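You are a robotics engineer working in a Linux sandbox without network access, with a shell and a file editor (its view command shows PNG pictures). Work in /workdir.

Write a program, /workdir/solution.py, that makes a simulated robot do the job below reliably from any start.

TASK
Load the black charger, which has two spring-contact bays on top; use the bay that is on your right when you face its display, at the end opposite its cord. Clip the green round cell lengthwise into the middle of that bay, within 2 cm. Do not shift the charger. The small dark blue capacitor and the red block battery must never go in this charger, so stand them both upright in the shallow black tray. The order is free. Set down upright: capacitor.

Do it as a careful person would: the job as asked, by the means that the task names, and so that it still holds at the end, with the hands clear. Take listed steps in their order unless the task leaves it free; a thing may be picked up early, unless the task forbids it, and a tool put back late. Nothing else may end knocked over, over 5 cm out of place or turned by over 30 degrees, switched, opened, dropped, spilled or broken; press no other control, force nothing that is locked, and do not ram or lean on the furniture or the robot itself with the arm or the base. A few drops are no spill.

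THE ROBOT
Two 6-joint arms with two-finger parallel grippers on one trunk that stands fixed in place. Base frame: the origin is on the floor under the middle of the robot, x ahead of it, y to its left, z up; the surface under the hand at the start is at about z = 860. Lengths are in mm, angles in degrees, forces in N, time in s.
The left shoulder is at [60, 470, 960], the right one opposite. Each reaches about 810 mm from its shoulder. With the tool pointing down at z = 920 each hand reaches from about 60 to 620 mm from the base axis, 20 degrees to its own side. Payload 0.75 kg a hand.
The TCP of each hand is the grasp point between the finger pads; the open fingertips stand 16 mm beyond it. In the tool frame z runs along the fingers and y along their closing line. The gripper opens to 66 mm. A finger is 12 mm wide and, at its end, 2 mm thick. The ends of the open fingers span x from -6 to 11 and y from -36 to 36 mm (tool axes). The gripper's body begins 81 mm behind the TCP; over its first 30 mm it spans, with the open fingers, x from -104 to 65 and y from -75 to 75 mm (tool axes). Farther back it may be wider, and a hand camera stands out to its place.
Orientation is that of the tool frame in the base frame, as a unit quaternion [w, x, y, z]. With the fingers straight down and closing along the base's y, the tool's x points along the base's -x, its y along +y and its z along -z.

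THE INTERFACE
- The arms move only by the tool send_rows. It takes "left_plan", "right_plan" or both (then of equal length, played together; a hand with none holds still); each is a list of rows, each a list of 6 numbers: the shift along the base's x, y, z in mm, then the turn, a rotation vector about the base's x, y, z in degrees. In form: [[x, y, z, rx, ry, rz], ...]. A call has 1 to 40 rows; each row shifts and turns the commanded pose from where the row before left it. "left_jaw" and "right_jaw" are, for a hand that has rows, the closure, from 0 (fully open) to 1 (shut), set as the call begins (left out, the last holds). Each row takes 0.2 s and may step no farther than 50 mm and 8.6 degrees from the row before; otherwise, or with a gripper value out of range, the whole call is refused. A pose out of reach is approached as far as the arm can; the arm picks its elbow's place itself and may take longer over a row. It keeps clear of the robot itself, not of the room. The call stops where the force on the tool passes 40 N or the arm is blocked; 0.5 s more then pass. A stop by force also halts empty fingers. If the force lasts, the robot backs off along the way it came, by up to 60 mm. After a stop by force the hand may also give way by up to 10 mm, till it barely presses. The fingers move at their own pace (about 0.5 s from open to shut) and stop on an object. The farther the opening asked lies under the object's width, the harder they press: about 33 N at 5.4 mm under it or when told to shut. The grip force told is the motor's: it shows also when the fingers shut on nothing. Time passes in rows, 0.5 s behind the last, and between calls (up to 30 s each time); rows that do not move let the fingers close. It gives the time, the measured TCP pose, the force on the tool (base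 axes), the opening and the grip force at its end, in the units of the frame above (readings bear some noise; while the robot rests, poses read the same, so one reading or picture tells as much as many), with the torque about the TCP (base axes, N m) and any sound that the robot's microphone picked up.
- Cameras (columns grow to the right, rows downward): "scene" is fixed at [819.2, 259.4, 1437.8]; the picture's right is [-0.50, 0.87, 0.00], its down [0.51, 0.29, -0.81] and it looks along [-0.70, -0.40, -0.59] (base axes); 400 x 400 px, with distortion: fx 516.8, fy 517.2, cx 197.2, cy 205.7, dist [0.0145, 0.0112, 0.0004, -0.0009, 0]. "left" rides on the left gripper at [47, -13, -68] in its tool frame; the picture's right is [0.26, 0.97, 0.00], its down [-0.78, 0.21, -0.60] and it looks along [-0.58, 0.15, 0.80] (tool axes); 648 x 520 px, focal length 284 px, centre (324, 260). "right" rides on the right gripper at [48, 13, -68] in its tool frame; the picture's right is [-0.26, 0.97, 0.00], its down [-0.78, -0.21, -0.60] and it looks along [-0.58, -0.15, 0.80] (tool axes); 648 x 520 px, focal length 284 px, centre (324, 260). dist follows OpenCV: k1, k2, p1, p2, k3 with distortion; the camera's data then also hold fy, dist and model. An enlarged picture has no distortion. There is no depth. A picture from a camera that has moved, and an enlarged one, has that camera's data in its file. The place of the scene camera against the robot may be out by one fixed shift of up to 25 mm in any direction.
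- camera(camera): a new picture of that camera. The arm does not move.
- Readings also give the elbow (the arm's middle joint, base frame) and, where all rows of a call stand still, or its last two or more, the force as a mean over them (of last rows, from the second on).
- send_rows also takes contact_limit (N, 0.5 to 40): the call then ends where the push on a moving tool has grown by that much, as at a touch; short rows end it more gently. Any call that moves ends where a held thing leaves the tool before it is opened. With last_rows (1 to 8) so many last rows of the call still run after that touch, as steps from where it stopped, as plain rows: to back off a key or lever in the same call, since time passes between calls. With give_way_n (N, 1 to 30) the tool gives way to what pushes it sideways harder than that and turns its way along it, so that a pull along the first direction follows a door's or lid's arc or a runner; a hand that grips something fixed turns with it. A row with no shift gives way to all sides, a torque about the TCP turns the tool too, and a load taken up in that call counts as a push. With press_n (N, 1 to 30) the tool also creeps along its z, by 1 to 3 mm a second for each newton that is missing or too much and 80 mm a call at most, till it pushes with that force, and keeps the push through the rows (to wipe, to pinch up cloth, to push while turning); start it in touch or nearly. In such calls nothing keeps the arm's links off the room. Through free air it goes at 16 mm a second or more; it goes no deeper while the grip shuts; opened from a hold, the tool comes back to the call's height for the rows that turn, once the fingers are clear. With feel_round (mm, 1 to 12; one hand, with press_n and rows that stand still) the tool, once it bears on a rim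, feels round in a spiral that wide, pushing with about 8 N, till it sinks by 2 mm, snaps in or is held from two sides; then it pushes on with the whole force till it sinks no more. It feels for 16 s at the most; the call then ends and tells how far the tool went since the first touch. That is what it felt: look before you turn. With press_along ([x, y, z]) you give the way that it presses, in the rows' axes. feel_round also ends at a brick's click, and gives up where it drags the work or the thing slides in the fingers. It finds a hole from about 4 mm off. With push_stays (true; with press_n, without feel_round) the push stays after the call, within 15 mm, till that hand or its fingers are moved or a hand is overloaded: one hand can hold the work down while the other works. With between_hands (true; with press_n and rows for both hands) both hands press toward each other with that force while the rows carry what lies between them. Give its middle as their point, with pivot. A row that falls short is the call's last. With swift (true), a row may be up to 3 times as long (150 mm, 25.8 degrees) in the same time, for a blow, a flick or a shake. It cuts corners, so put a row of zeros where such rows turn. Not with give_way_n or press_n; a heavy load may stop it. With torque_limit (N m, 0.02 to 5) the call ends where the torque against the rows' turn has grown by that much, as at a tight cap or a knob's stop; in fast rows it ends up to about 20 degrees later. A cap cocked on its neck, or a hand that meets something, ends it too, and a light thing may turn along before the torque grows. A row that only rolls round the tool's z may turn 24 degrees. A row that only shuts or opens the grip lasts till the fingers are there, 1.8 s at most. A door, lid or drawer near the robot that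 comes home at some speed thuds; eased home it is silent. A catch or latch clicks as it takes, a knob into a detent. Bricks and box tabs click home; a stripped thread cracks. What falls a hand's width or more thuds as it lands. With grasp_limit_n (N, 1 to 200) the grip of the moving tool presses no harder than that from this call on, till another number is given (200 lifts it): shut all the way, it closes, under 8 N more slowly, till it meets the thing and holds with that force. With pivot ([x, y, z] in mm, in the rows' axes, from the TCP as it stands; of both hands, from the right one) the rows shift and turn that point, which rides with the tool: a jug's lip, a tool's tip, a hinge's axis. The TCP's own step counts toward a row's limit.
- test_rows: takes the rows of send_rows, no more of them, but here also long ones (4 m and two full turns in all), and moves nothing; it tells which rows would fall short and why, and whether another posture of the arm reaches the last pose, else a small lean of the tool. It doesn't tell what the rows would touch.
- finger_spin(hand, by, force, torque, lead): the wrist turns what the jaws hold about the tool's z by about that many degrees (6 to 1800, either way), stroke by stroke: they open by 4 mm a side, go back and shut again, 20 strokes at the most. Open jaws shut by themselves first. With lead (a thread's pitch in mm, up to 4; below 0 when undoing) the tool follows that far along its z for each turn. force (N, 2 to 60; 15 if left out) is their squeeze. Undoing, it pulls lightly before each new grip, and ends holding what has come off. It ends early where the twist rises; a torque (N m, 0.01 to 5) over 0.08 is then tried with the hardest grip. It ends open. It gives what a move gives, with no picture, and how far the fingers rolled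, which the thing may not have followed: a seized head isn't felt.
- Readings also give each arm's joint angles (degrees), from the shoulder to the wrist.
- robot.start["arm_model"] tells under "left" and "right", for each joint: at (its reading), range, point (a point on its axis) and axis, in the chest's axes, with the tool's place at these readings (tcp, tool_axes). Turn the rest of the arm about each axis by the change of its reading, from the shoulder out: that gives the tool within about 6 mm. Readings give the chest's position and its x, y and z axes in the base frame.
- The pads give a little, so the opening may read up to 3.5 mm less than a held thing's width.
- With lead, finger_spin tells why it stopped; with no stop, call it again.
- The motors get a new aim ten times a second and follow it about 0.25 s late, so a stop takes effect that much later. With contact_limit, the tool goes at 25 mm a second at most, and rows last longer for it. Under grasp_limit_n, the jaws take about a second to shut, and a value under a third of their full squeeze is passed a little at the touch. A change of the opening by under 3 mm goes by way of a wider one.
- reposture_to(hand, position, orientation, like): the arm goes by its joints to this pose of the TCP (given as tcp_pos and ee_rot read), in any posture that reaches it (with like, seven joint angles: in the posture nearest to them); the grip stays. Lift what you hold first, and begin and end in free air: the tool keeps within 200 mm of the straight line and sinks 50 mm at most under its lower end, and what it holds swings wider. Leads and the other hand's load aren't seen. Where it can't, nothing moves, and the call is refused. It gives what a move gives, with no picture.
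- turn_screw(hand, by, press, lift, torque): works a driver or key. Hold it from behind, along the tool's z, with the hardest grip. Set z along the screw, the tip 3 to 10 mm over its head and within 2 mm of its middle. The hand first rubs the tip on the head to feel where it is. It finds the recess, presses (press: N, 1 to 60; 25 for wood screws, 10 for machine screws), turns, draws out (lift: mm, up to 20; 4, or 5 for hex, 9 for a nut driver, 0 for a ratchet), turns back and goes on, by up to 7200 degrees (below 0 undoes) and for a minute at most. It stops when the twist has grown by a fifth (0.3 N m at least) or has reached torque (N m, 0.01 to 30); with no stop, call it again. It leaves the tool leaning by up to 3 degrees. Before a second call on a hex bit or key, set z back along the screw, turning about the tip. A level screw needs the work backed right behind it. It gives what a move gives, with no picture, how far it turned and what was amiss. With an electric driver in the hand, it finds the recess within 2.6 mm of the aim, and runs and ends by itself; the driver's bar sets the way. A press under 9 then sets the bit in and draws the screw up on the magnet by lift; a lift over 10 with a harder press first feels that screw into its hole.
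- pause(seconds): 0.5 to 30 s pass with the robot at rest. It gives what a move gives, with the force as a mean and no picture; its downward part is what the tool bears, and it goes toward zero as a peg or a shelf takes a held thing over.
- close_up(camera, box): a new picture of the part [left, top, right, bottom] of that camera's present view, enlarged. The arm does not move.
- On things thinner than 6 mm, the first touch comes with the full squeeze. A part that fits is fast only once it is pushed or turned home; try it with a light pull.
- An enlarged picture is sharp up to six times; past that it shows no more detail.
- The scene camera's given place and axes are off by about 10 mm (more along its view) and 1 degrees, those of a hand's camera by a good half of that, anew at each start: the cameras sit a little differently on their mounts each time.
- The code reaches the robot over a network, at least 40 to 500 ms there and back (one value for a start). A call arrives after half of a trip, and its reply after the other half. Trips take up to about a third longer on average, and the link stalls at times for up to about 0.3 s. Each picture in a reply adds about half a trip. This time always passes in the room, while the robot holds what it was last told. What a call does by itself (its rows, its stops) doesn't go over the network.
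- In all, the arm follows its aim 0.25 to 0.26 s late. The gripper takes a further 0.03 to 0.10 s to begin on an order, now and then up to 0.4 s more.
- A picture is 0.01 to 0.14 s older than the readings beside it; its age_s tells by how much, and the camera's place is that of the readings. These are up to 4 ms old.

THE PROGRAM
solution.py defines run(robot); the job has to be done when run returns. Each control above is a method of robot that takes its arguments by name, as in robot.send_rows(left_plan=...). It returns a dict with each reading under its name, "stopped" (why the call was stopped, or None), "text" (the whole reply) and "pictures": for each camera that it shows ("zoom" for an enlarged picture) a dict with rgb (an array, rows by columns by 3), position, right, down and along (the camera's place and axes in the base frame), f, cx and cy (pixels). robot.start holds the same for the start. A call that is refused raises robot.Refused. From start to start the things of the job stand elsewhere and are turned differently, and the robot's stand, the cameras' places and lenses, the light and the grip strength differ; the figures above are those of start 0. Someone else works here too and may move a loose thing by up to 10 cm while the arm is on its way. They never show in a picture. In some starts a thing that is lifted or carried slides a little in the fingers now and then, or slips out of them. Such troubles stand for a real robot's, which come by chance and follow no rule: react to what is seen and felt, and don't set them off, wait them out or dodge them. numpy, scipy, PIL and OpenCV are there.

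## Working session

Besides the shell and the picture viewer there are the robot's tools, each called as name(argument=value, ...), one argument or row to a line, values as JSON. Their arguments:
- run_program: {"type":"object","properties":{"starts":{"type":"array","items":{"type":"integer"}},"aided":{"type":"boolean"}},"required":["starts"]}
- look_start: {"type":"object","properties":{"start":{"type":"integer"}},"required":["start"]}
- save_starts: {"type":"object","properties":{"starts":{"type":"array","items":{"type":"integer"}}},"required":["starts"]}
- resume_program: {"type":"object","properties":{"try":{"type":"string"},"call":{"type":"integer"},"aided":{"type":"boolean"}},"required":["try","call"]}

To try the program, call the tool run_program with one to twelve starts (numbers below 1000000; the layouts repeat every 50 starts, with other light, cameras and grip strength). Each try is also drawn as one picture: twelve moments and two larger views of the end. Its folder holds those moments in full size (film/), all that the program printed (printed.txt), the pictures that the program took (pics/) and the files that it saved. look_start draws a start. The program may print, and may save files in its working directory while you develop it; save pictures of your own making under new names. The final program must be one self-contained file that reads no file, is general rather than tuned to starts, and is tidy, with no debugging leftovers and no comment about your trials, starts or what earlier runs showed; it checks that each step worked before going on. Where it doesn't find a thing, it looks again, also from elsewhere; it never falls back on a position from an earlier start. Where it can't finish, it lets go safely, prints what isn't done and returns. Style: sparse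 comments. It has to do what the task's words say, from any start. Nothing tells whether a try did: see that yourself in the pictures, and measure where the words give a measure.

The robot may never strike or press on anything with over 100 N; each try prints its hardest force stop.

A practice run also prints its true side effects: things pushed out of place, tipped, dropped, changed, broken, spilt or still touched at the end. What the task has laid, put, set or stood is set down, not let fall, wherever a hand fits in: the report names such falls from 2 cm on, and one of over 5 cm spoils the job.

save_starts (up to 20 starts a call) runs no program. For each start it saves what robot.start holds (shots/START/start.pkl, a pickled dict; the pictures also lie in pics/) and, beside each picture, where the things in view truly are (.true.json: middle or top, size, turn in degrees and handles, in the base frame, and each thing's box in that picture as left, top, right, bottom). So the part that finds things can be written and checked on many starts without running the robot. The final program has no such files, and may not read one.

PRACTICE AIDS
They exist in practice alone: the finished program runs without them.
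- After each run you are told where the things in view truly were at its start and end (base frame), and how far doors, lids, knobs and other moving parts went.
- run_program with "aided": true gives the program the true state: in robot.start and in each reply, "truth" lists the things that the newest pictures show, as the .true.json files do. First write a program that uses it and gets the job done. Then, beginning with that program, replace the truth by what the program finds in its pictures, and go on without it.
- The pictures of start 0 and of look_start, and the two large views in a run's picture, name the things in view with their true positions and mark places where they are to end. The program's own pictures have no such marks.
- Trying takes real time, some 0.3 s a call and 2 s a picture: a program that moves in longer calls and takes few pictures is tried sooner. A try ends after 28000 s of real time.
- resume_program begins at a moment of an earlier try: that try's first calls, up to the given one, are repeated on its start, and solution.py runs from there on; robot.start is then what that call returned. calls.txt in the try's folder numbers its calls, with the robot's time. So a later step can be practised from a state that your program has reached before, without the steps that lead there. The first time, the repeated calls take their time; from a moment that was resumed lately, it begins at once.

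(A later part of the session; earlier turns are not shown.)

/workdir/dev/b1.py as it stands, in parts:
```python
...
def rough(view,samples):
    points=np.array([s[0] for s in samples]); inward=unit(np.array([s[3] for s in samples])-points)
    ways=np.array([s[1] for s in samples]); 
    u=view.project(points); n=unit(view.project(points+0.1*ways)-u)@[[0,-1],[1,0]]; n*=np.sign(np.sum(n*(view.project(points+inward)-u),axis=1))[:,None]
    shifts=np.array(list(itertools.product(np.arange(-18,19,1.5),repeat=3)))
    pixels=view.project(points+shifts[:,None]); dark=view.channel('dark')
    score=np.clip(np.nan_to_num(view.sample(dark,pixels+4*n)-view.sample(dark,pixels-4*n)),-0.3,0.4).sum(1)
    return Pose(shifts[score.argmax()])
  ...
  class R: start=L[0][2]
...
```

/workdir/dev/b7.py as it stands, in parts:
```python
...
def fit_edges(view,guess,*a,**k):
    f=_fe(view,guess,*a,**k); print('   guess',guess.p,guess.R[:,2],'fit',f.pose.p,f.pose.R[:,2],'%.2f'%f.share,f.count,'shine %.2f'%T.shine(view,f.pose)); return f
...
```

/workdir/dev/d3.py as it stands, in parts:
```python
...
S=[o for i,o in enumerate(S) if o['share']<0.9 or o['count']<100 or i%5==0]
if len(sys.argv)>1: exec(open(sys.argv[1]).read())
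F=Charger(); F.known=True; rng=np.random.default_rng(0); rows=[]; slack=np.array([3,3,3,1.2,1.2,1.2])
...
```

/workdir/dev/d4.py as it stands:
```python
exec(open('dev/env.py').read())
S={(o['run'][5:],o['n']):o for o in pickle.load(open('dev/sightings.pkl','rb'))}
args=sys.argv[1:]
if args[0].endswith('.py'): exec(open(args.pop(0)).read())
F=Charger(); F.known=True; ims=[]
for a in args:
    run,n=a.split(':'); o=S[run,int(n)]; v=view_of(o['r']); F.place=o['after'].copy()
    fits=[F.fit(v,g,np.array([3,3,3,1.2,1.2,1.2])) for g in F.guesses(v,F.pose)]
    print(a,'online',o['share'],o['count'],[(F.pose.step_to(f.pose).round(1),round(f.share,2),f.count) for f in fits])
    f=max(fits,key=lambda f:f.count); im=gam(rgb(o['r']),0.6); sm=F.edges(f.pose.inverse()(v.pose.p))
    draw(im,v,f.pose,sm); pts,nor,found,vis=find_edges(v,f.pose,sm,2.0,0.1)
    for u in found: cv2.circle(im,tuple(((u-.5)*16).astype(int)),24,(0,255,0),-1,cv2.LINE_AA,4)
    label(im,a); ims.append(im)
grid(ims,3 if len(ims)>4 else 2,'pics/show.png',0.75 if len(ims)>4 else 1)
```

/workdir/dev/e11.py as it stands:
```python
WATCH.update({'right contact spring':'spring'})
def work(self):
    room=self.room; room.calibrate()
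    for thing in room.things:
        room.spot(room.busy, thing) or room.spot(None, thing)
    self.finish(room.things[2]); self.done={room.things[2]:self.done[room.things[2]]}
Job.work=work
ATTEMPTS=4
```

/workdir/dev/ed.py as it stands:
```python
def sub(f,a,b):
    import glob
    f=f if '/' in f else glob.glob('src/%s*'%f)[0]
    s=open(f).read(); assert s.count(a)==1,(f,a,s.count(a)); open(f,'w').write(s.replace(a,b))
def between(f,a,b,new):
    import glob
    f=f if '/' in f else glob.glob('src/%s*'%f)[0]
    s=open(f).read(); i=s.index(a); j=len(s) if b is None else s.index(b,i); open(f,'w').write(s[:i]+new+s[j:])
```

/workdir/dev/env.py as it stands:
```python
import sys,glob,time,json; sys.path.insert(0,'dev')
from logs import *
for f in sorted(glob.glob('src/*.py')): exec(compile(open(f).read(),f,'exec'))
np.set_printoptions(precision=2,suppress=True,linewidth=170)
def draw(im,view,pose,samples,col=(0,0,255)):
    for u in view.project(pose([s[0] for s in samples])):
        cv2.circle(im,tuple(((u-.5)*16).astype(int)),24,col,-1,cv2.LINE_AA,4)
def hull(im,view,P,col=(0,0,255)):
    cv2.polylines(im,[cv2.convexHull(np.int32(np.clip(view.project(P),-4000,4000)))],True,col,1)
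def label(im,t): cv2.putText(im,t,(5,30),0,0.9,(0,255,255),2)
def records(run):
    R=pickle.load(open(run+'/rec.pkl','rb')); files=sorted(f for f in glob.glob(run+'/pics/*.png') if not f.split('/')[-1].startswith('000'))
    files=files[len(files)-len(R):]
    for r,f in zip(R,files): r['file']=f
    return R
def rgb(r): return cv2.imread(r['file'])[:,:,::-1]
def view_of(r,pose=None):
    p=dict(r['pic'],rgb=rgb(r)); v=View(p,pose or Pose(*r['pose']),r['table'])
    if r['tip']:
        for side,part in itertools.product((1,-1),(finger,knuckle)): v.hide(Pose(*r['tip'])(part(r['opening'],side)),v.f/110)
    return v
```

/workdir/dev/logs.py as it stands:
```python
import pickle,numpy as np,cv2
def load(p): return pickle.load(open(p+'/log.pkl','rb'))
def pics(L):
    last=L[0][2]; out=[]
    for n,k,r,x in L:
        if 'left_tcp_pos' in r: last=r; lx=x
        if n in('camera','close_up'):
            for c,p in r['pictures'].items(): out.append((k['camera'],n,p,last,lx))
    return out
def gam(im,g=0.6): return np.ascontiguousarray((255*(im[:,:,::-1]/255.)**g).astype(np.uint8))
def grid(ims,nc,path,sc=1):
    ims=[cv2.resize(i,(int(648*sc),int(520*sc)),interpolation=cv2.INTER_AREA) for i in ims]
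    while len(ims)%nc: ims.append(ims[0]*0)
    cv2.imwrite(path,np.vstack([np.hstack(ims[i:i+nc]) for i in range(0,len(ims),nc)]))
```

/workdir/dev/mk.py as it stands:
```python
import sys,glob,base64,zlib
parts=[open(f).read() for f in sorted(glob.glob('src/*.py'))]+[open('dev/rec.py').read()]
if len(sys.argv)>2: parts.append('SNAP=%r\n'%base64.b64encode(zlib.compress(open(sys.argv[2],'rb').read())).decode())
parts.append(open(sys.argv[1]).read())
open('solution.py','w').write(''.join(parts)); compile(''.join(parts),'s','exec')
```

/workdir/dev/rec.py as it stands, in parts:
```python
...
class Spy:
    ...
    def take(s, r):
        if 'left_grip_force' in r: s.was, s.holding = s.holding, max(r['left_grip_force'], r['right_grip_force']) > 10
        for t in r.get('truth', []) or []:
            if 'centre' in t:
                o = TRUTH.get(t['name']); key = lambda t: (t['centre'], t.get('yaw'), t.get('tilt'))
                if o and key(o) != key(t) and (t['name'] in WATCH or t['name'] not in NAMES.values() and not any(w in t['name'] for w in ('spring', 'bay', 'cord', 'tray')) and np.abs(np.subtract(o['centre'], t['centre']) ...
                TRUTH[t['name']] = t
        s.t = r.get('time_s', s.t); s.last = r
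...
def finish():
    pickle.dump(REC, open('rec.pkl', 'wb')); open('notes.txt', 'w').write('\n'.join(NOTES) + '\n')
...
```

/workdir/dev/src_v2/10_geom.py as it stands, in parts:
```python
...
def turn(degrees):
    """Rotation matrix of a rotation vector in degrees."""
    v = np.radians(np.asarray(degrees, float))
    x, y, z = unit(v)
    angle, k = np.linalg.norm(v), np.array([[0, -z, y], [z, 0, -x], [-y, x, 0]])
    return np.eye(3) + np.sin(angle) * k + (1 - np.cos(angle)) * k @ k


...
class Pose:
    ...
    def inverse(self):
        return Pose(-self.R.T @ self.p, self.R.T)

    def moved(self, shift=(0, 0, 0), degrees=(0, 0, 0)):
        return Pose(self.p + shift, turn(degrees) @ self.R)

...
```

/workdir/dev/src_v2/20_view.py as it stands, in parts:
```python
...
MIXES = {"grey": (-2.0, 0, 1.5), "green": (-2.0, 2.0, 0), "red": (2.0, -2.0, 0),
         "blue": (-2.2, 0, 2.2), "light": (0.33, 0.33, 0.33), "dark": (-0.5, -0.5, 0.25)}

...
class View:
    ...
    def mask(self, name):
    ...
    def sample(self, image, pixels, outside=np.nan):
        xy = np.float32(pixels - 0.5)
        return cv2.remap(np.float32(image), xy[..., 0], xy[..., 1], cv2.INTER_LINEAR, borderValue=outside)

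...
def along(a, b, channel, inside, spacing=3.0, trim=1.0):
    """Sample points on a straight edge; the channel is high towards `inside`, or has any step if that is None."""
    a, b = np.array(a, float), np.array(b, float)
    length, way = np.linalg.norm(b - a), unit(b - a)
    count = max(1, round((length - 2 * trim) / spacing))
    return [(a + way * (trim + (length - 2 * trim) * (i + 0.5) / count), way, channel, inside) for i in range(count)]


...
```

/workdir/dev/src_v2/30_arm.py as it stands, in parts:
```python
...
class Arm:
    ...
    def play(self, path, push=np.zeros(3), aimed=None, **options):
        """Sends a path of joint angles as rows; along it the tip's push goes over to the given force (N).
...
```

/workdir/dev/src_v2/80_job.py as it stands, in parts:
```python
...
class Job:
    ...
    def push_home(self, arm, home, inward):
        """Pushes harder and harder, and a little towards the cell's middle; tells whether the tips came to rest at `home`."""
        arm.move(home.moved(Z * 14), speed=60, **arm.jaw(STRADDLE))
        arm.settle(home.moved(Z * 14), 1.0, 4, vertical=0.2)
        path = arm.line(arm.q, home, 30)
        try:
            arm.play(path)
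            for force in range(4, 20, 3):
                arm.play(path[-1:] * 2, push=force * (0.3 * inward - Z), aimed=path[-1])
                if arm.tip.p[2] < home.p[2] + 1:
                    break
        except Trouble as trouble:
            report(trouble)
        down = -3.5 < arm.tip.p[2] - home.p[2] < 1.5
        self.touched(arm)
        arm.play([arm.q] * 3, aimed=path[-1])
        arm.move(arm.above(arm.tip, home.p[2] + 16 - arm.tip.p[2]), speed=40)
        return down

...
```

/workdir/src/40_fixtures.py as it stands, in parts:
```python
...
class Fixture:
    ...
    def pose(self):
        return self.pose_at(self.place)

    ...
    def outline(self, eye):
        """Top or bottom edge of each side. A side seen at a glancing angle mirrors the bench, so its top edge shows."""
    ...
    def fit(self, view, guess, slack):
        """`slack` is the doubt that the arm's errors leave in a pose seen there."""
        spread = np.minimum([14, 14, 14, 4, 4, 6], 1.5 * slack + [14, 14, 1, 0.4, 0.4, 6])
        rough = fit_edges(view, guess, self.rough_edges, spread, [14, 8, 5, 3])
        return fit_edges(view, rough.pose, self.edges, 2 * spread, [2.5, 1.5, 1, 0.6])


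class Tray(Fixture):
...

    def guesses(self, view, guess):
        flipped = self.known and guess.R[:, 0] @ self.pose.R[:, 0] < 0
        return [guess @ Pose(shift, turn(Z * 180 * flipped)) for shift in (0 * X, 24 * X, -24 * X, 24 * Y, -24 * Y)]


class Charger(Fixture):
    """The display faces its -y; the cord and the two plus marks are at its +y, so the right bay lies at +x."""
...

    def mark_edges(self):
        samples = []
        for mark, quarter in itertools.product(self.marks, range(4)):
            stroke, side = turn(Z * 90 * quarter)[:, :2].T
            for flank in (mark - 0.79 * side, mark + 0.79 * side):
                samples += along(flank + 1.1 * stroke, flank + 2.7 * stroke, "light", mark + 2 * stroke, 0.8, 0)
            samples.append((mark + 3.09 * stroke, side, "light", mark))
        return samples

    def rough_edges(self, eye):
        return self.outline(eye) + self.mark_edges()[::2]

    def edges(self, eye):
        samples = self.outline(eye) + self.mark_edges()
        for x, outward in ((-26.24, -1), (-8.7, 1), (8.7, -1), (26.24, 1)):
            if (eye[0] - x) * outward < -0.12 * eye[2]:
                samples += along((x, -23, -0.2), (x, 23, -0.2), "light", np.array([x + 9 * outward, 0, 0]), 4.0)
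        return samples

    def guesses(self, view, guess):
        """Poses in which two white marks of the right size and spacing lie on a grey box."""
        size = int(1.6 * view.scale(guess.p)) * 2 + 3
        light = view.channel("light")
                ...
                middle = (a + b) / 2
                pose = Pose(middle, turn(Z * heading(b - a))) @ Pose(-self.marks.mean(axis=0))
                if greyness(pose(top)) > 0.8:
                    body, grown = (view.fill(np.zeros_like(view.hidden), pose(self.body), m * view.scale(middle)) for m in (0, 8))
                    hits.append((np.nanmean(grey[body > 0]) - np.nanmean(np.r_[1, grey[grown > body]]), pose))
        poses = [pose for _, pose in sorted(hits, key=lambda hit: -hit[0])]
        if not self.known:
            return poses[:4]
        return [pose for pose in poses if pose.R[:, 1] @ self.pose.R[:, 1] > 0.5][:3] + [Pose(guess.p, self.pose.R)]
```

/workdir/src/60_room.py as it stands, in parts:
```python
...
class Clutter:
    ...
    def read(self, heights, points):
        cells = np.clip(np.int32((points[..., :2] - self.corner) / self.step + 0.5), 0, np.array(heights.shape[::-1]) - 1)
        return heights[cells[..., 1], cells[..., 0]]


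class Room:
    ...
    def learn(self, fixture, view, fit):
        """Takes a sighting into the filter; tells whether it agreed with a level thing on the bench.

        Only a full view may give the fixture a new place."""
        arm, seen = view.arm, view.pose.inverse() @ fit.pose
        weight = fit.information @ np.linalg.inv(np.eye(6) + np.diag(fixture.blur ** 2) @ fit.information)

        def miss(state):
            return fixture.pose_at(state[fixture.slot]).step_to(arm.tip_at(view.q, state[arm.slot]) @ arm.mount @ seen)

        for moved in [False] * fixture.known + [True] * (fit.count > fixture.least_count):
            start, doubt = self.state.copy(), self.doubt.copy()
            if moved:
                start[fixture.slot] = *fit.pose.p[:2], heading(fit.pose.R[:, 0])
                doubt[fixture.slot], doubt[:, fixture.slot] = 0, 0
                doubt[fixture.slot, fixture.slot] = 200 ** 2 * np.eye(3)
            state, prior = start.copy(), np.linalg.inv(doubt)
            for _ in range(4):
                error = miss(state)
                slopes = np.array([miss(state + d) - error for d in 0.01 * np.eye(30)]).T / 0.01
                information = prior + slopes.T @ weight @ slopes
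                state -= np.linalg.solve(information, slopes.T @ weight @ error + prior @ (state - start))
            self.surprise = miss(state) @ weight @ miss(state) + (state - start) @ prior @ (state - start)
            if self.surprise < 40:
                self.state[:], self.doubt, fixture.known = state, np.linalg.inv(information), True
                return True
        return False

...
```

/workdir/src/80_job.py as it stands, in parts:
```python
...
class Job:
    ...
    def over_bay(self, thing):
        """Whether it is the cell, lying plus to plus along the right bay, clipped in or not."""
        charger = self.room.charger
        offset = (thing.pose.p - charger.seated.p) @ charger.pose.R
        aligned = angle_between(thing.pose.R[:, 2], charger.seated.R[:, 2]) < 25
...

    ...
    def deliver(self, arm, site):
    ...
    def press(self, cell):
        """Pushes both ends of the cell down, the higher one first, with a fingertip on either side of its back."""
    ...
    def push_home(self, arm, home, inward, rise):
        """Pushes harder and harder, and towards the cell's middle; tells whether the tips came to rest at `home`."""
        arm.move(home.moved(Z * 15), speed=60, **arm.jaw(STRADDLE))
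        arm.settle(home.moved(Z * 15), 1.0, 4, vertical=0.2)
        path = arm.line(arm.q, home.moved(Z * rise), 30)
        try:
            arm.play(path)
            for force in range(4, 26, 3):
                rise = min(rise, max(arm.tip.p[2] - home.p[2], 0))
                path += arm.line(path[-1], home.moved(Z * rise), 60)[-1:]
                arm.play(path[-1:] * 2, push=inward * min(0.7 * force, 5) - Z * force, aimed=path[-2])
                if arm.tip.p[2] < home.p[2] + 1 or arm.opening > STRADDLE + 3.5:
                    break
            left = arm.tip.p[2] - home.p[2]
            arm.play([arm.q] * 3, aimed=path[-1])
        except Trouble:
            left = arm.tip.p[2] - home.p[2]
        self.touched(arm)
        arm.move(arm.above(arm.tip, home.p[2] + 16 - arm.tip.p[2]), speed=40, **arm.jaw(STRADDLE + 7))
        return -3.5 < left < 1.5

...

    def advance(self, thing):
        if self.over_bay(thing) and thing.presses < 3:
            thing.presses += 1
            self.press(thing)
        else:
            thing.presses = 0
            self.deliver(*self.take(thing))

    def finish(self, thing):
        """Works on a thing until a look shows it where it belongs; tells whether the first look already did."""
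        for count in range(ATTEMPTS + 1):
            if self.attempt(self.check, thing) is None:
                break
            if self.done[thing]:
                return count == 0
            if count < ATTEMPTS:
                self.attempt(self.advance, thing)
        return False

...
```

View /workdir/pics/show.png

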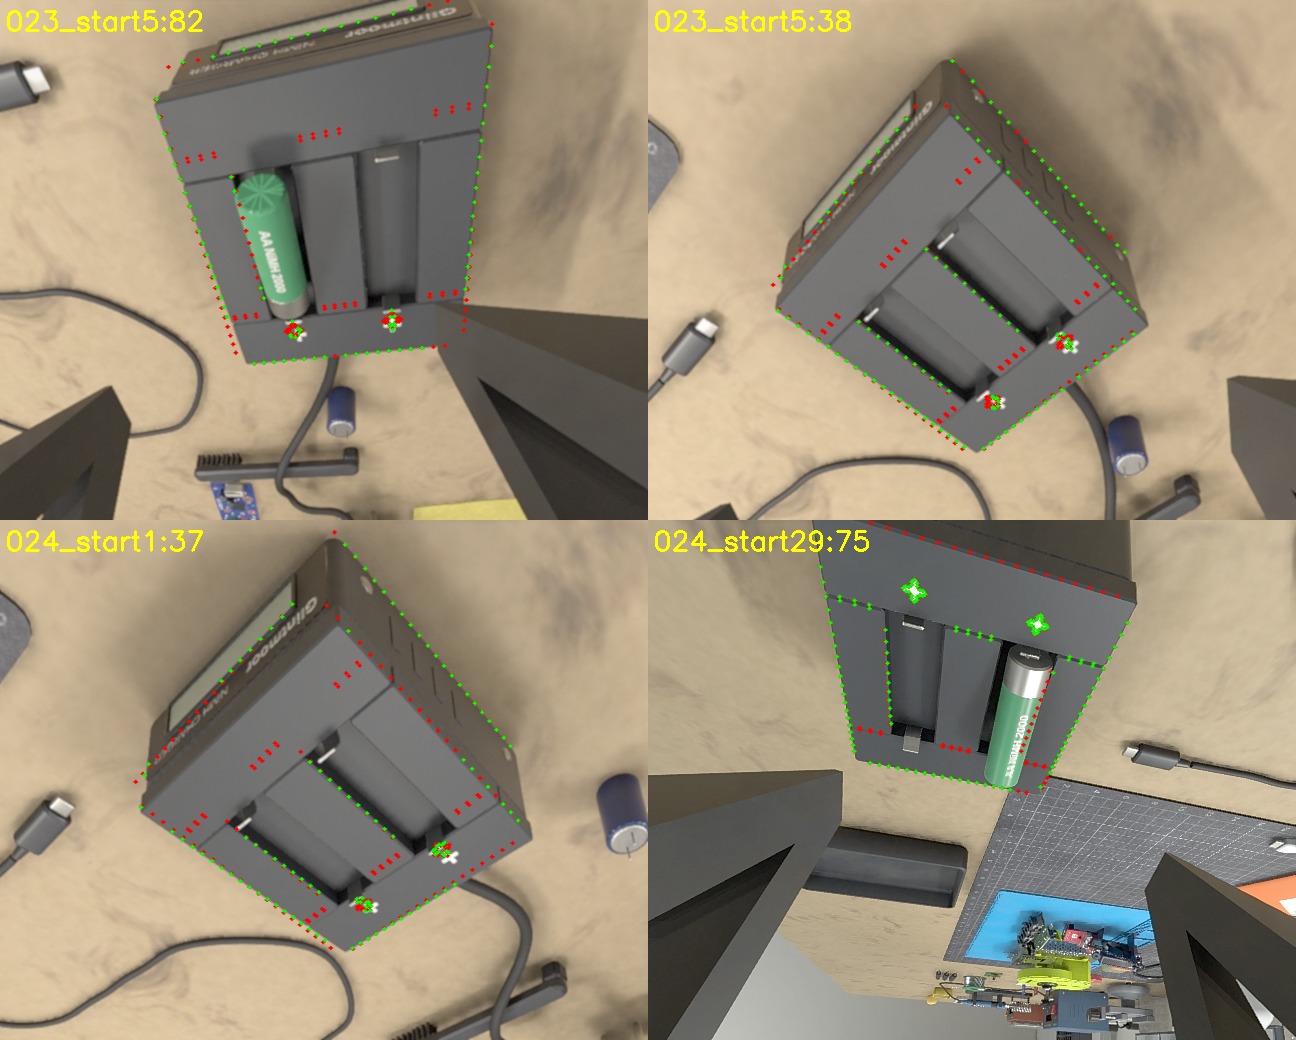

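```bash
cd /workdir && python3 - <<'E'
exec(open('dev/ed.py').read())
sub('40','''    def rough_edges(self, eye):
        return self.outline(eye) + self.mark_edges()[::2]
''','''    def rough_edges(self, eye):
        """Without the display's side where that shows, since the display's frame looks like an outline."""
        return [sample for sample in self.outline(eye) if sample[0][1] > -47 or eye[1] > -47] + self.mark_edges()
''')
sub('40','''        return [pose for pose in poses if pose.R[:, 1] @ self.pose.R[:, 1] > 0.5][:3] + [Pose(guess.p, self.pose.R)]
''','''        kept = Pose(guess.p, self.pose.R)
        shifts = sorted((seen - mark for seen in marks for mark in kept(self.marks)), key=np.linalg.norm)
        poses = [pose for pose in poses if pose.R[:, 1] @ kept.R[:, 1] > 0.5][:2]
        return poses + [kept] + [kept.moved(shift) for shift in shifts[:2] if np.linalg.norm(shift) < 15]
''')
sub('40','''        rough = fit_edges(view, guess, self.rough_edges, spread, [14, 8, 5, 3])
        return fit_edges(view, rough.pose, self.edges, 2 * spread, [2.5, 1.5, 1, 0.6])
''','''        roughs = [fit_edges(view, guess, self.rough_edges, spread, reaches) for reaches in ([14, 8, 5, 3], [4, 3])]
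        fits = [fit_edges(view, rough.pose, self.edges, 2 * spread, [2.5, 1.5, 1, 0.6]) for rough in roughs]
        return max(fits, key=lambda fit: fit.count)
''')
E
cat > /tmp/v2.py <<'E'
def seam_edges():
    return [s for y,(a,b),side in itertools.product((-26.35,26.35),((-41,-27),(-8,8),(27,41)),(-1,1)) for s in along((a,y+0.5*side,-0.1),(b,y+0.5*side,-0.1),"light",np.array([(a+b)/2,y+9*side,0]),4.0)]
_e=Charger.edges
Charger.edges=lambda self,eye:_e(self,eye)+[s for s in seam_edges() if np.linalg.norm(eye-s[0])<125]
E
(python3 dev/d3.py > /tmp/o0.txt &  python3 dev/d3.py /tmp/v2.py > /tmp/o1.txt; wait); tail -n 25 /tmp/o0.txt /tmp/o1.txt
```

```text
Still running in the background as job /tmp/bash_jobs.1000/10df5c096b62 (pid 5440).
```

```bash
tail -n 25 /tmp/o0.txt /tmp/o1.txt
```

```text
==> /tmp/o0.txt <==
016_start10 171 ref 0.73 59 dev 0.0 share 0.73 eye [ 35.  -8. 115.]
016_start3 342 ref 0.70 116 dev 0.0 share 0.70 eye [-105.  -53.  144.]
016_start3 570 ref 0.88 77 dev 30.8 share 0.53 eye [  4. -87.  79.]
018_start10 72 ref 0.64 58 dev 0.1 share 0.64 eye [ 30. -28. 112.]
019_start2 224 ref 0.72 60 dev 0.1 share 0.71 eye [ 15. -40. 125.]
019_start4 394 ref 0.55 83 dev 0.0 share 0.55 eye [-111.   28.  198.]
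019_start5 250 ref 0.60 56 dev 0.0 share 0.60 eye [ -7. -76.  92.]
019_start5 306 ref 0.72 74 dev 0.0 share 0.72 eye [  6. -85.  80.]
019_start5 316 ref 0.72 94 dev 0.0 share 0.72 eye [   5. -124.  135.]
019_start5 321 ref 0.73 94 dev 0.0 share 0.73 eye [   6. -125.  137.]
019_start5 366 ref 0.60 59 dev 0.0 share 0.60 eye [ -7. -79.  92.]
019_start6 194 ref 0.66 46 dev 14.9 share 0.51 eye [  0. -68.  85.]
019_start6 241 ref 0.65 62 dev 0.0 share 0.65 eye [  5. -74.  78.]
019_start7 303 ref 0.68 53 dev 0.2 share 0.68 eye [ 39. -43.  96.]
019_start7 393 ref 0.65 57 dev 0.0 share 0.65 eye [ 42. -44.  92.]
019_start7 394 ref 0.65 58 dev 0.0 share 0.65 eye [ 42. -44.  92.]
019_start7 398 ref 0.72 103 dev 0.0 share 0.72 eye [-85.  12. 211.]
019_start9 295 ref 0.29 46 dev 8.6 share 0.21 eye [-101.   23.  207.]
023_start15 37 ref 0.72 134 dev 0.0 share 0.72 eye [-136. -139.  193.]
024_start15 37 ref 0.73 135 dev 0.0 share 0.72 eye [-135. -140.  193.]
024_start5 70 ref 0.74 65 dev 22.5 share 0.39 eye [  3. -70. 103.]
204 share pct [0.7  0.81 0.87 0.91] dev pct [0.   0.01 0.02 0.06] bad 4 front share 0.83875 76 t 623.4344549179077

==> /tmp/o1.txt <==
018_start10 72 ref 0.68 71 dev 0.0 share 0.67 eye [ 29. -28. 112.]
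018_start3 74 ref 0.68 81 dev 0.0 share 0.68 eye [ -0. -87.  75.]
019_start2 224 ref 0.72 60 dev 0.1 share 0.71 eye [ 15. -40. 125.]
019_start4 394 ref 0.55 83 dev 0.0 share 0.55 eye [-111.   28.  198.]
019_start5 250 ref 0.69 77 dev 2.2 share 0.49 eye [ -7. -74.  92.]
019_start5 306 ref 0.65 81 dev 0.1 share 0.63 eye [  5. -84.  80.]
019_start5 316 ref 0.72 94 dev 0.0 share 0.72 eye [   5. -124.  135.]
019_start5 321 ref 0.73 94 dev 0.0 share 0.73 eye [   6. -125.  137.]
019_start5 366 ref 0.50 59 dev 0.0 share 0.50 eye [ -7. -79.  92.]
019_start6 194 ref 0.70 64 dev 1.4 share 0.51 eye [  0. -66.  85.]
019_start6 241 ref 0.61 63 dev 4.0 share 0.54 eye [  5. -78.  78.]
019_start7 303 ref 0.70 68 dev 0.1 share 0.70 eye [ 43. -42.  93.]
019_start7 393 ref 0.69 74 dev 0.0 share 0.69 eye [ 40. -42.  94.]
019_start7 394 ref 0.70 75 dev 0.1 share 0.70 eye [ 41. -42.  94.]
019_start7 398 ref 0.72 103 dev 0.0 share 0.72 eye [-85.  12. 211.]
019_start9 196 ref 0.73 81 dev 0.0 share 0.73 eye [  3. -89.  74.]
019_start9 295 ref 0.29 46 dev 8.6 share 0.21 eye [-101.   23.  207.]
020_start9 206 ref 0.63 69 dev 0.0 share 0.63 eye [  4. -87.  75.]
023_start15 37 ref 0.72 134 dev 0.0 share 0.72 eye [-136. -139.  193.]
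023_start15 65 ref 0.75 76 dev 0.0 share 0.75 eye [ 2. 72. 74.]
024_start15 37 ref 0.73 135 dev 0.0 share 0.72 eye [-135. -140.  193.]
024_start15 65 ref 0.75 76 dev 0.0 share 0.75 eye [ 3. 72. 73.]
024_start5 70 ref 0.69 71 dev 6.3 share 0.60 eye [  3. -71. 105.]
024_start5 141 ref 0.74 95 dev 0.0 share 0.74 eye [  7. -83.  90.]
204 share pct [0.69 0.8  0.85 0.91] dev pct [0.   0.01 0.02 0.07] bad 4 front share 0.8121204289959943 76 t 629.9246928691864
```

```bash
cd /workdir && python3 - <<'E'
exec(open('dev/ed.py').read())
sub('20','''"light": (0.33, 0.33, 0.33), "dark"''','''"light": (0.33, 0.33, 0.33), "faint": (0.9, 0.9, 0.9), "dark"''')
sub('40','''np.array([x + 9 * outward, 0, 0]), 4.0)
        return samples
''','''np.array([x + 9 * outward, 0, 0]), 4.0)
        for y, (left, right), side in itertools.product((-26.35, 26.35), ((-41, -27), (-8, 8), (27, 41)), (-0.5, 0.5)):
            if np.linalg.norm(eye - Y * y) < 150:
                samples += along((left, y + side, -0.1), (right, y + side, -0.1), "faint", np.array([left, y + 20 * side, 0]), 4.0)
        return samples
''')
s=open('dev/d3.py').read()
s=s.replace("if len(sys.argv)>1: exec(open(sys.argv[1]).read())","S=[o for o in S if o['count']<125][int(sys.argv[1])::2]")
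open('dev/d3.py','w').write(s)
E
(python3 dev/d3.py 0 > /tmp/o0.txt &  python3 dev/d3.py 1 > /tmp/o1.txt; wait); tail -n 25 /tmp/o0.txt /tmp/o1.txt; python3 dev/d4.py 020_start9:206 024_start5:70 019_start5:366 019_start6:241 019_start6:194 019_start7:393 | cut -c1-300
```

```text
==> /tmp/o0.txt <==
018_start10 72 ref 0.69 79 dev 0.0 share 0.68 eye [ 29. -28. 112.]
019_start5 316 ref 0.72 94 dev 0.0 share 0.72 eye [   5. -124.  135.]
019_start5 366 ref 0.77 85 dev 9.0 share 0.48 eye [ -8. -70.  91.]
019_start7 393 ref 0.69 74 dev 0.0 share 0.69 eye [ 40. -42.  94.]
019_start7 398 ref 0.72 103 dev 0.0 share 0.72 eye [-85.  12. 211.]
020_start9 206 ref 0.70 74 dev 2.4 share 0.57 eye [  4. -91.  75.]
023_start1 67 ref 0.67 93 dev 0.0 share 0.67 eye [ 4. 88. 62.]
023_start15 65 ref 0.75 85 dev 0.0 share 0.75 eye [ 2. 72. 74.]
59 share pct [0.7  0.78 0.84 0.88] dev pct [0.   0.01 0.03 0.5 ] bad 1 front share 0.8181818181818182 25 t 108.75735092163086

==> /tmp/o1.txt <==
016_start3 342 ref 0.70 116 dev 0.0 share 0.70 eye [-105.  -53.  144.]
019_start2 224 ref 0.71 73 dev 0.0 share 0.71 eye [ 13. -41. 125.]
019_start4 394 ref 0.55 83 dev 0.0 share 0.55 eye [-111.   28.  198.]
019_start5 207 ref 0.85 97 dev 3.2 share 0.58 eye [  1. -74.  91.]
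019_start5 250 ref 0.80 94 dev 15.0 share 0.38 eye [ -8. -73.  92.]
019_start5 306 ref 0.64 89 dev 0.0 share 0.64 eye [  5. -84.  80.]
019_start5 321 ref 0.73 94 dev 0.0 share 0.73 eye [   6. -125.  137.]
019_start6 241 ref 0.67 74 dev 0.0 share 0.66 eye [  5. -78.  78.]
019_start7 303 ref 0.72 69 dev 0.5 share 0.70 eye [ 43. -42.  93.]
019_start7 394 ref 0.70 75 dev 0.1 share 0.70 eye [ 41. -42.  94.]
019_start9 196 ref 0.68 84 dev 0.0 share 0.69 eye [  3. -89.  74.]
019_start9 295 ref 0.29 45 dev 11.6 share 0.22 eye [-94.  40. 204.]
024_start5 70 ref 0.54 67 dev 0.0 share 0.54 eye [  4. -70. 103.]
59 share pct [0.64 0.78 0.84 0.88] dev pct [0.   0.01 0.03 0.73] bad 3 front share 0.8204507042253522 26 t 100.7164077758789
020_start9:206 online 0.9 61 [(array([ 0.1,  0.5, -0.2, -0.2, -1.4,  0.1]), np.float64(0.57), 68), (array([ 0.1,  0.2, -0.2, -0.1, -1.3,  0.1]), np.float64(0.57), 68)]
024_start5:70 online 0.84 58 [(array([ 5.4,  4.6, -5.2, -0.7, -1.9, -0.1]), np.float64(0.54), 67)]
019_start5:366 online 1.0 53 [(array([ 1.1,  7.8, -0.2, -0. ,  0.5, -0.6]), np.float64(0.48), 60)]
019_start6:241 online 0.96 53 [(array([  1.7, -54.1,   1.4,  -2.1,   3. ,  -1.1]), np.float64(0.33), 32), (array([ 0.8,  0.8,  0. , -0.1, -0.7, -0. ]), np.float64(0.67), 74), (array([ 0.8,  0.8,  0. , -0.1, -0.7, -0. ]), np.float64(0.66), 73)]
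019_start6:194 online 1.0 42 [(array([  0.3, -55.3,  -1.4,  -0.3,  -2.8,  -0.2]), np.float64(0.24), 23), (array([ 1.1,  2.8, -1.6,  0.1, -1. ,  0.1]), np.float64(0.56), 53)]
019_start7:393 online 0.83 50 [(array([-1.9, -0.9,  2.5,  0.2, -4. ,  2.3]), np.float64(0.69), 74), (array([-1.9, -0.8,  2.5,  0.2, -3.8,  2.3]), np.float64(0.69), 74)]
```

View /workdir/pics/show.png

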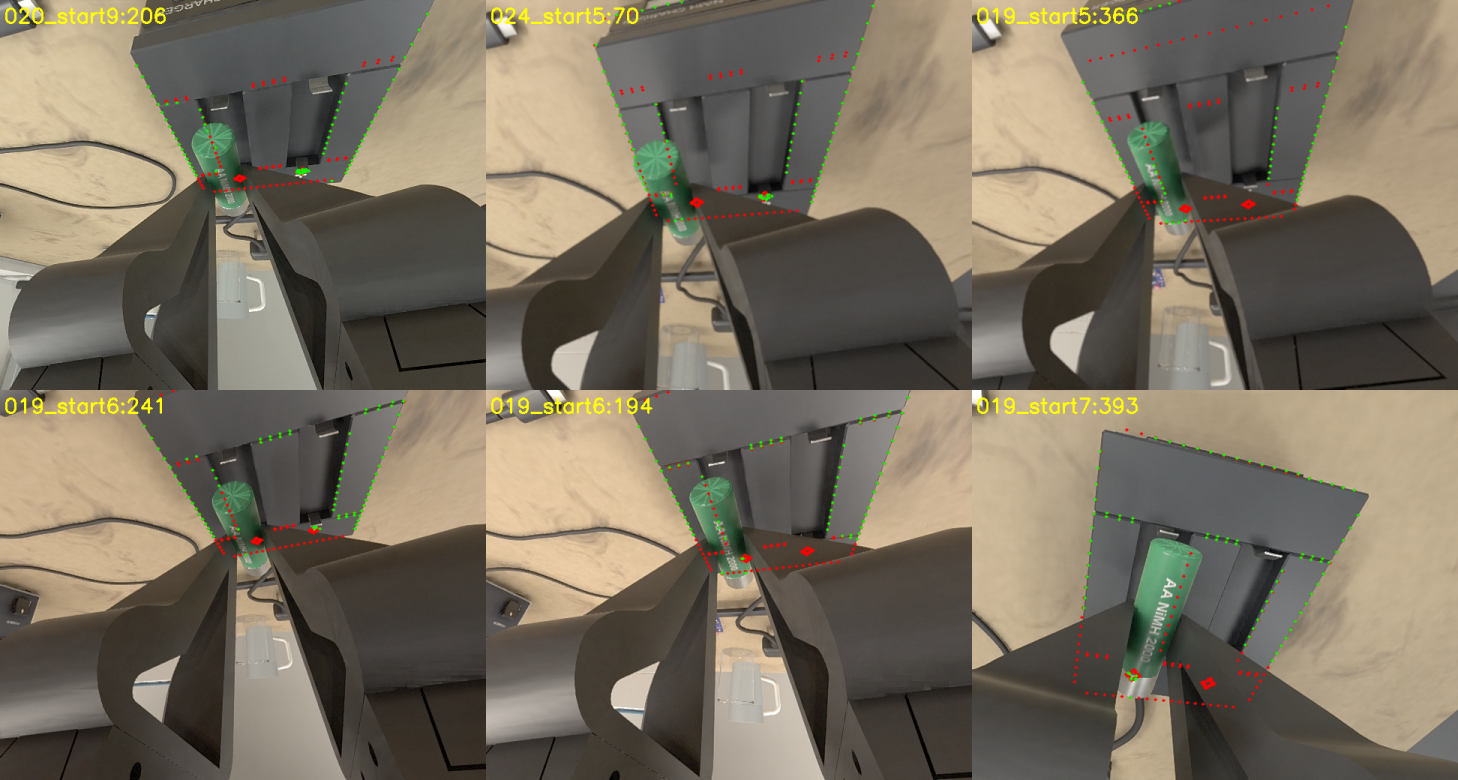

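```bash
cd /workdir && python3 - <<'E'
exec(open('dev/ed.py').read())
between('40','    def mark_edges(self):','    def guesses(self, view, guess):\n        """Poses in which','''    def deck_edges(self, eye):
        """The two plus marks and, from near by, the seams across the deck at both ends of the bays."""
        samples = []
        for mark, quarter in itertools.product(self.marks, range(4)):
            stroke, side = turn(Z * 90 * quarter)[:, :2].T
            for flank in (mark - 0.79 * side, mark + 0.79 * side):
                samples += along(flank + 1.1 * stroke, flank + 2.7 * stroke, "light", mark + 2 * stroke, 0.8, 0)
            samples.append((mark + 3.09 * stroke, side, "light", mark))
        for y, (left, right), side in itertools.product((-26.35, 26.35), ((-41, -27), (-8, 8), (27, 41)), (-0.5, 0.5)):
            if np.linalg.norm(eye - Y * y) < 150:
                samples += along((left, y + side, -0.1), (right, y + side, -0.1), "faint", np.array([left, y + 20 * side, 0]), 4.0)
        return samples

    def rough_edges(self, eye):
        """Without the display's side where that shows, since the display's frame looks like an outline."""
        return [sample for sample in self.outline(eye) if sample[0][1] > -47 or eye[1] > -47] + self.deck_edges(eye)

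    def edges(self, eye):
        samples = self.outline(eye) + self.deck_edges(eye)
        for x, outward in ((-26.24, -1), (-8.7, 1), (8.7, -1), (26.24, 1)):
            if (eye[0] - x) * outward < -0.12 * eye[2]:
                samples += along((x, -23, -0.2), (x, 23, -0.2), "light", np.array([x + 9 * outward, 0, 0]), 4.0)
        return samples

''')
s=open('dev/env.py').read()
s+='''
def hide_green(v):
    m=np.uint8(v.mask('green'))*(v.hidden==0); n,l,st,_=cv2.connectedComponentsWithStats(np.uint8(m))
    if n>1 and st[1:,4].max()>300:
        k=1+st[1:,4].argmax(); v.hidden|=cv2.dilate(np.uint8(l==k),np.ones((21,21),np.uint8))
    return v
'''
open('dev/env.py','w').write(s)
for f in ('dev/d3.py','dev/d4.py'):
    s=open(f).read().replace("v=view_of(o['r']);","v=view_of(o['r']); o['r']['opening']<20 and hide_green(v);"); open(f,'w').write(s)
E
(python3 dev/d3.py 0 > /tmp/o0.txt &  python3 dev/d3.py 1 > /tmp/o1.txt; wait); tail -n 25 /tmp/o0.txt /tmp/o1.txt; python3 dev/d4.py 020_start9:206 024_start5:70 019_start5:366 019_start6:241 019_start6:194 019_start7:393 | sed 's/np.float64//g; s/array//g; s/  */ /g' | cut -c1-300
```

```text
==> /tmp/o0.txt <==
019_start5 316 ref 0.72 94 dev 0.0 share 0.72 eye [   5. -124.  135.]
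023_start1 67 ref 0.67 91 dev 0.0 share 0.67 eye [ 4. 88. 62.]
59 share pct [0.77 0.83 0.89 0.95] dev pct [0.   0.01 0.03 0.04] bad 0 front share 0.8455882352941176 25 t 126.6808090209961

==> /tmp/o1.txt <==
016_start3 342 ref 0.70 116 dev 0.0 share 0.70 eye [-105.  -53.  144.]
019_start4 394 ref 0.61 83 dev 0.0 share 0.61 eye [-111.   28.  198.]
019_start5 321 ref 0.73 94 dev 0.0 share 0.73 eye [   6. -125.  137.]
019_start9 295 ref 0.43 41 dev 20.5 share 0.29 eye [-124.   32.  201.]
024_start5 70 ref 1.00 86 dev 7.6 share 0.53 eye [  3. -77. 102.]
59 share pct [0.73 0.82 0.87 0.92] dev pct [0.   0.01 0.02 0.04] bad 2 front share 0.8500088804688888 26 t 112.9980366230011
020_start9:206 online 0.9 61 [(([ 0.4, 2.9, -0.1, 0.1, -0.7, -0. ]), (0.8), 63), (([ 0.4, 2.9, -0.1, 0.2, -0.7, -0. ]), (0.8), 63)]
024_start5:70 online 0.84 58 [(([ 5.2, 10.5, -5.6, -1.5, -1.6, 0.1]), (1.0), 86)]
019_start5:366 online 1.0 53 [(([ 0.8, -1.2, -0.1, 0.2, 0. , -0.7]), (0.98), 81)]
019_start6:241 online 0.96 53 [(([ 1.4, -51.9, 0.2, -0.4, 0.3, 0.2]), (0.36), 32), (([ 0.8, 0.8, 0. , -0.2, -0.6, 0. ]), (0.9), 72), (([ 0.8, 0.8, 0. , -0.2, -0.6, 0. ]), (0.9), 72)]
019_start6:194 online 1.0 42 [(([ 1.6, -50.5, -1.5, -0.2, 0.1, 0.1]), (0.48), 36), (([ 1.3, 2.2, -1.4, 0.4, -0.9, -0.3]), (1.0), 64)]
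019_start7:393 online 0.83 50 [(([-1.9, -0.8, 1.9, -0.1, -3.2, 2.4]), (0.86), 71)]
```

View /workdir/pics/show.png

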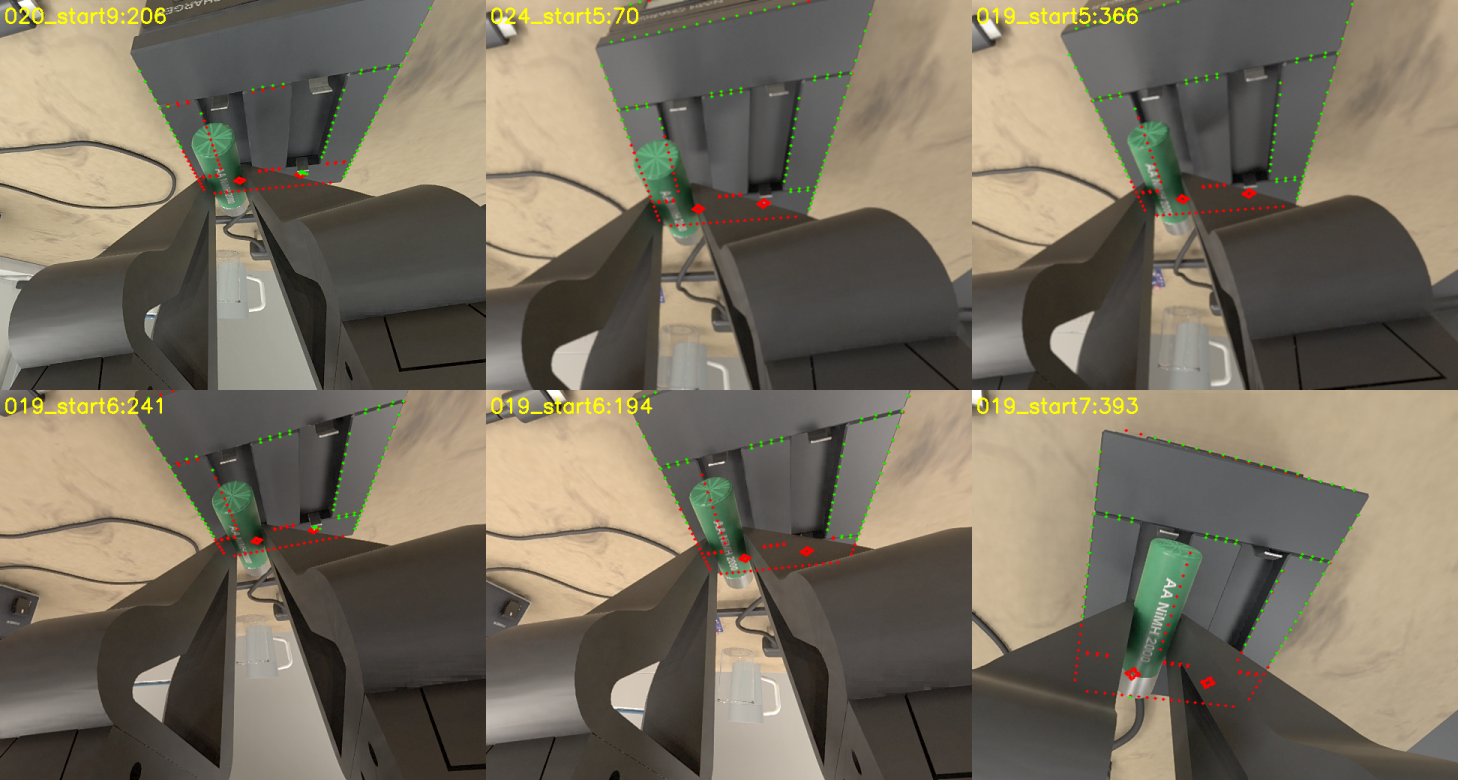

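```bash
cd /workdir && python3 - <<'E'
exec(open('dev/ed.py').read())
sub('60','if self.surprise < 40:','if self.surprise < (40 if fit.share > 0.8 else 15):')
sub('80','for force in range(4, 26, 3):','for force in range(4, 20, 3):')
sub('80','push=inward * min(0.7 * force, 5) - Z * force','push=force * (0.25 * inward - Z)')
sub('80','arm.play([arm.q] * 3, aimed=path[-1])','arm.play(path[-1:] * 2, aimed=path[-1])')
between('80','    def advance(self, thing):','    def finish(self, thing):','''    def worth_pressing(self, cell):
        """No press helps a cell whose minus end lies on top of the spring's tab."""
        on_tab = self.room.charger.pose.inverse()(cell.pose.p)[1] < -3
        return self.over_bay(cell) and cell.presses < (3 if cell.felt_home else 0 if on_tab else 2)

    def advance(self, thing):
        if self.worth_pressing(thing):
            thing.presses += 1
            self.press(thing)
        else:
            self.deliver(*self.take(thing))

''')
E
python3 dev/mk.py dev/e11.py
```

```text
(no output)
```

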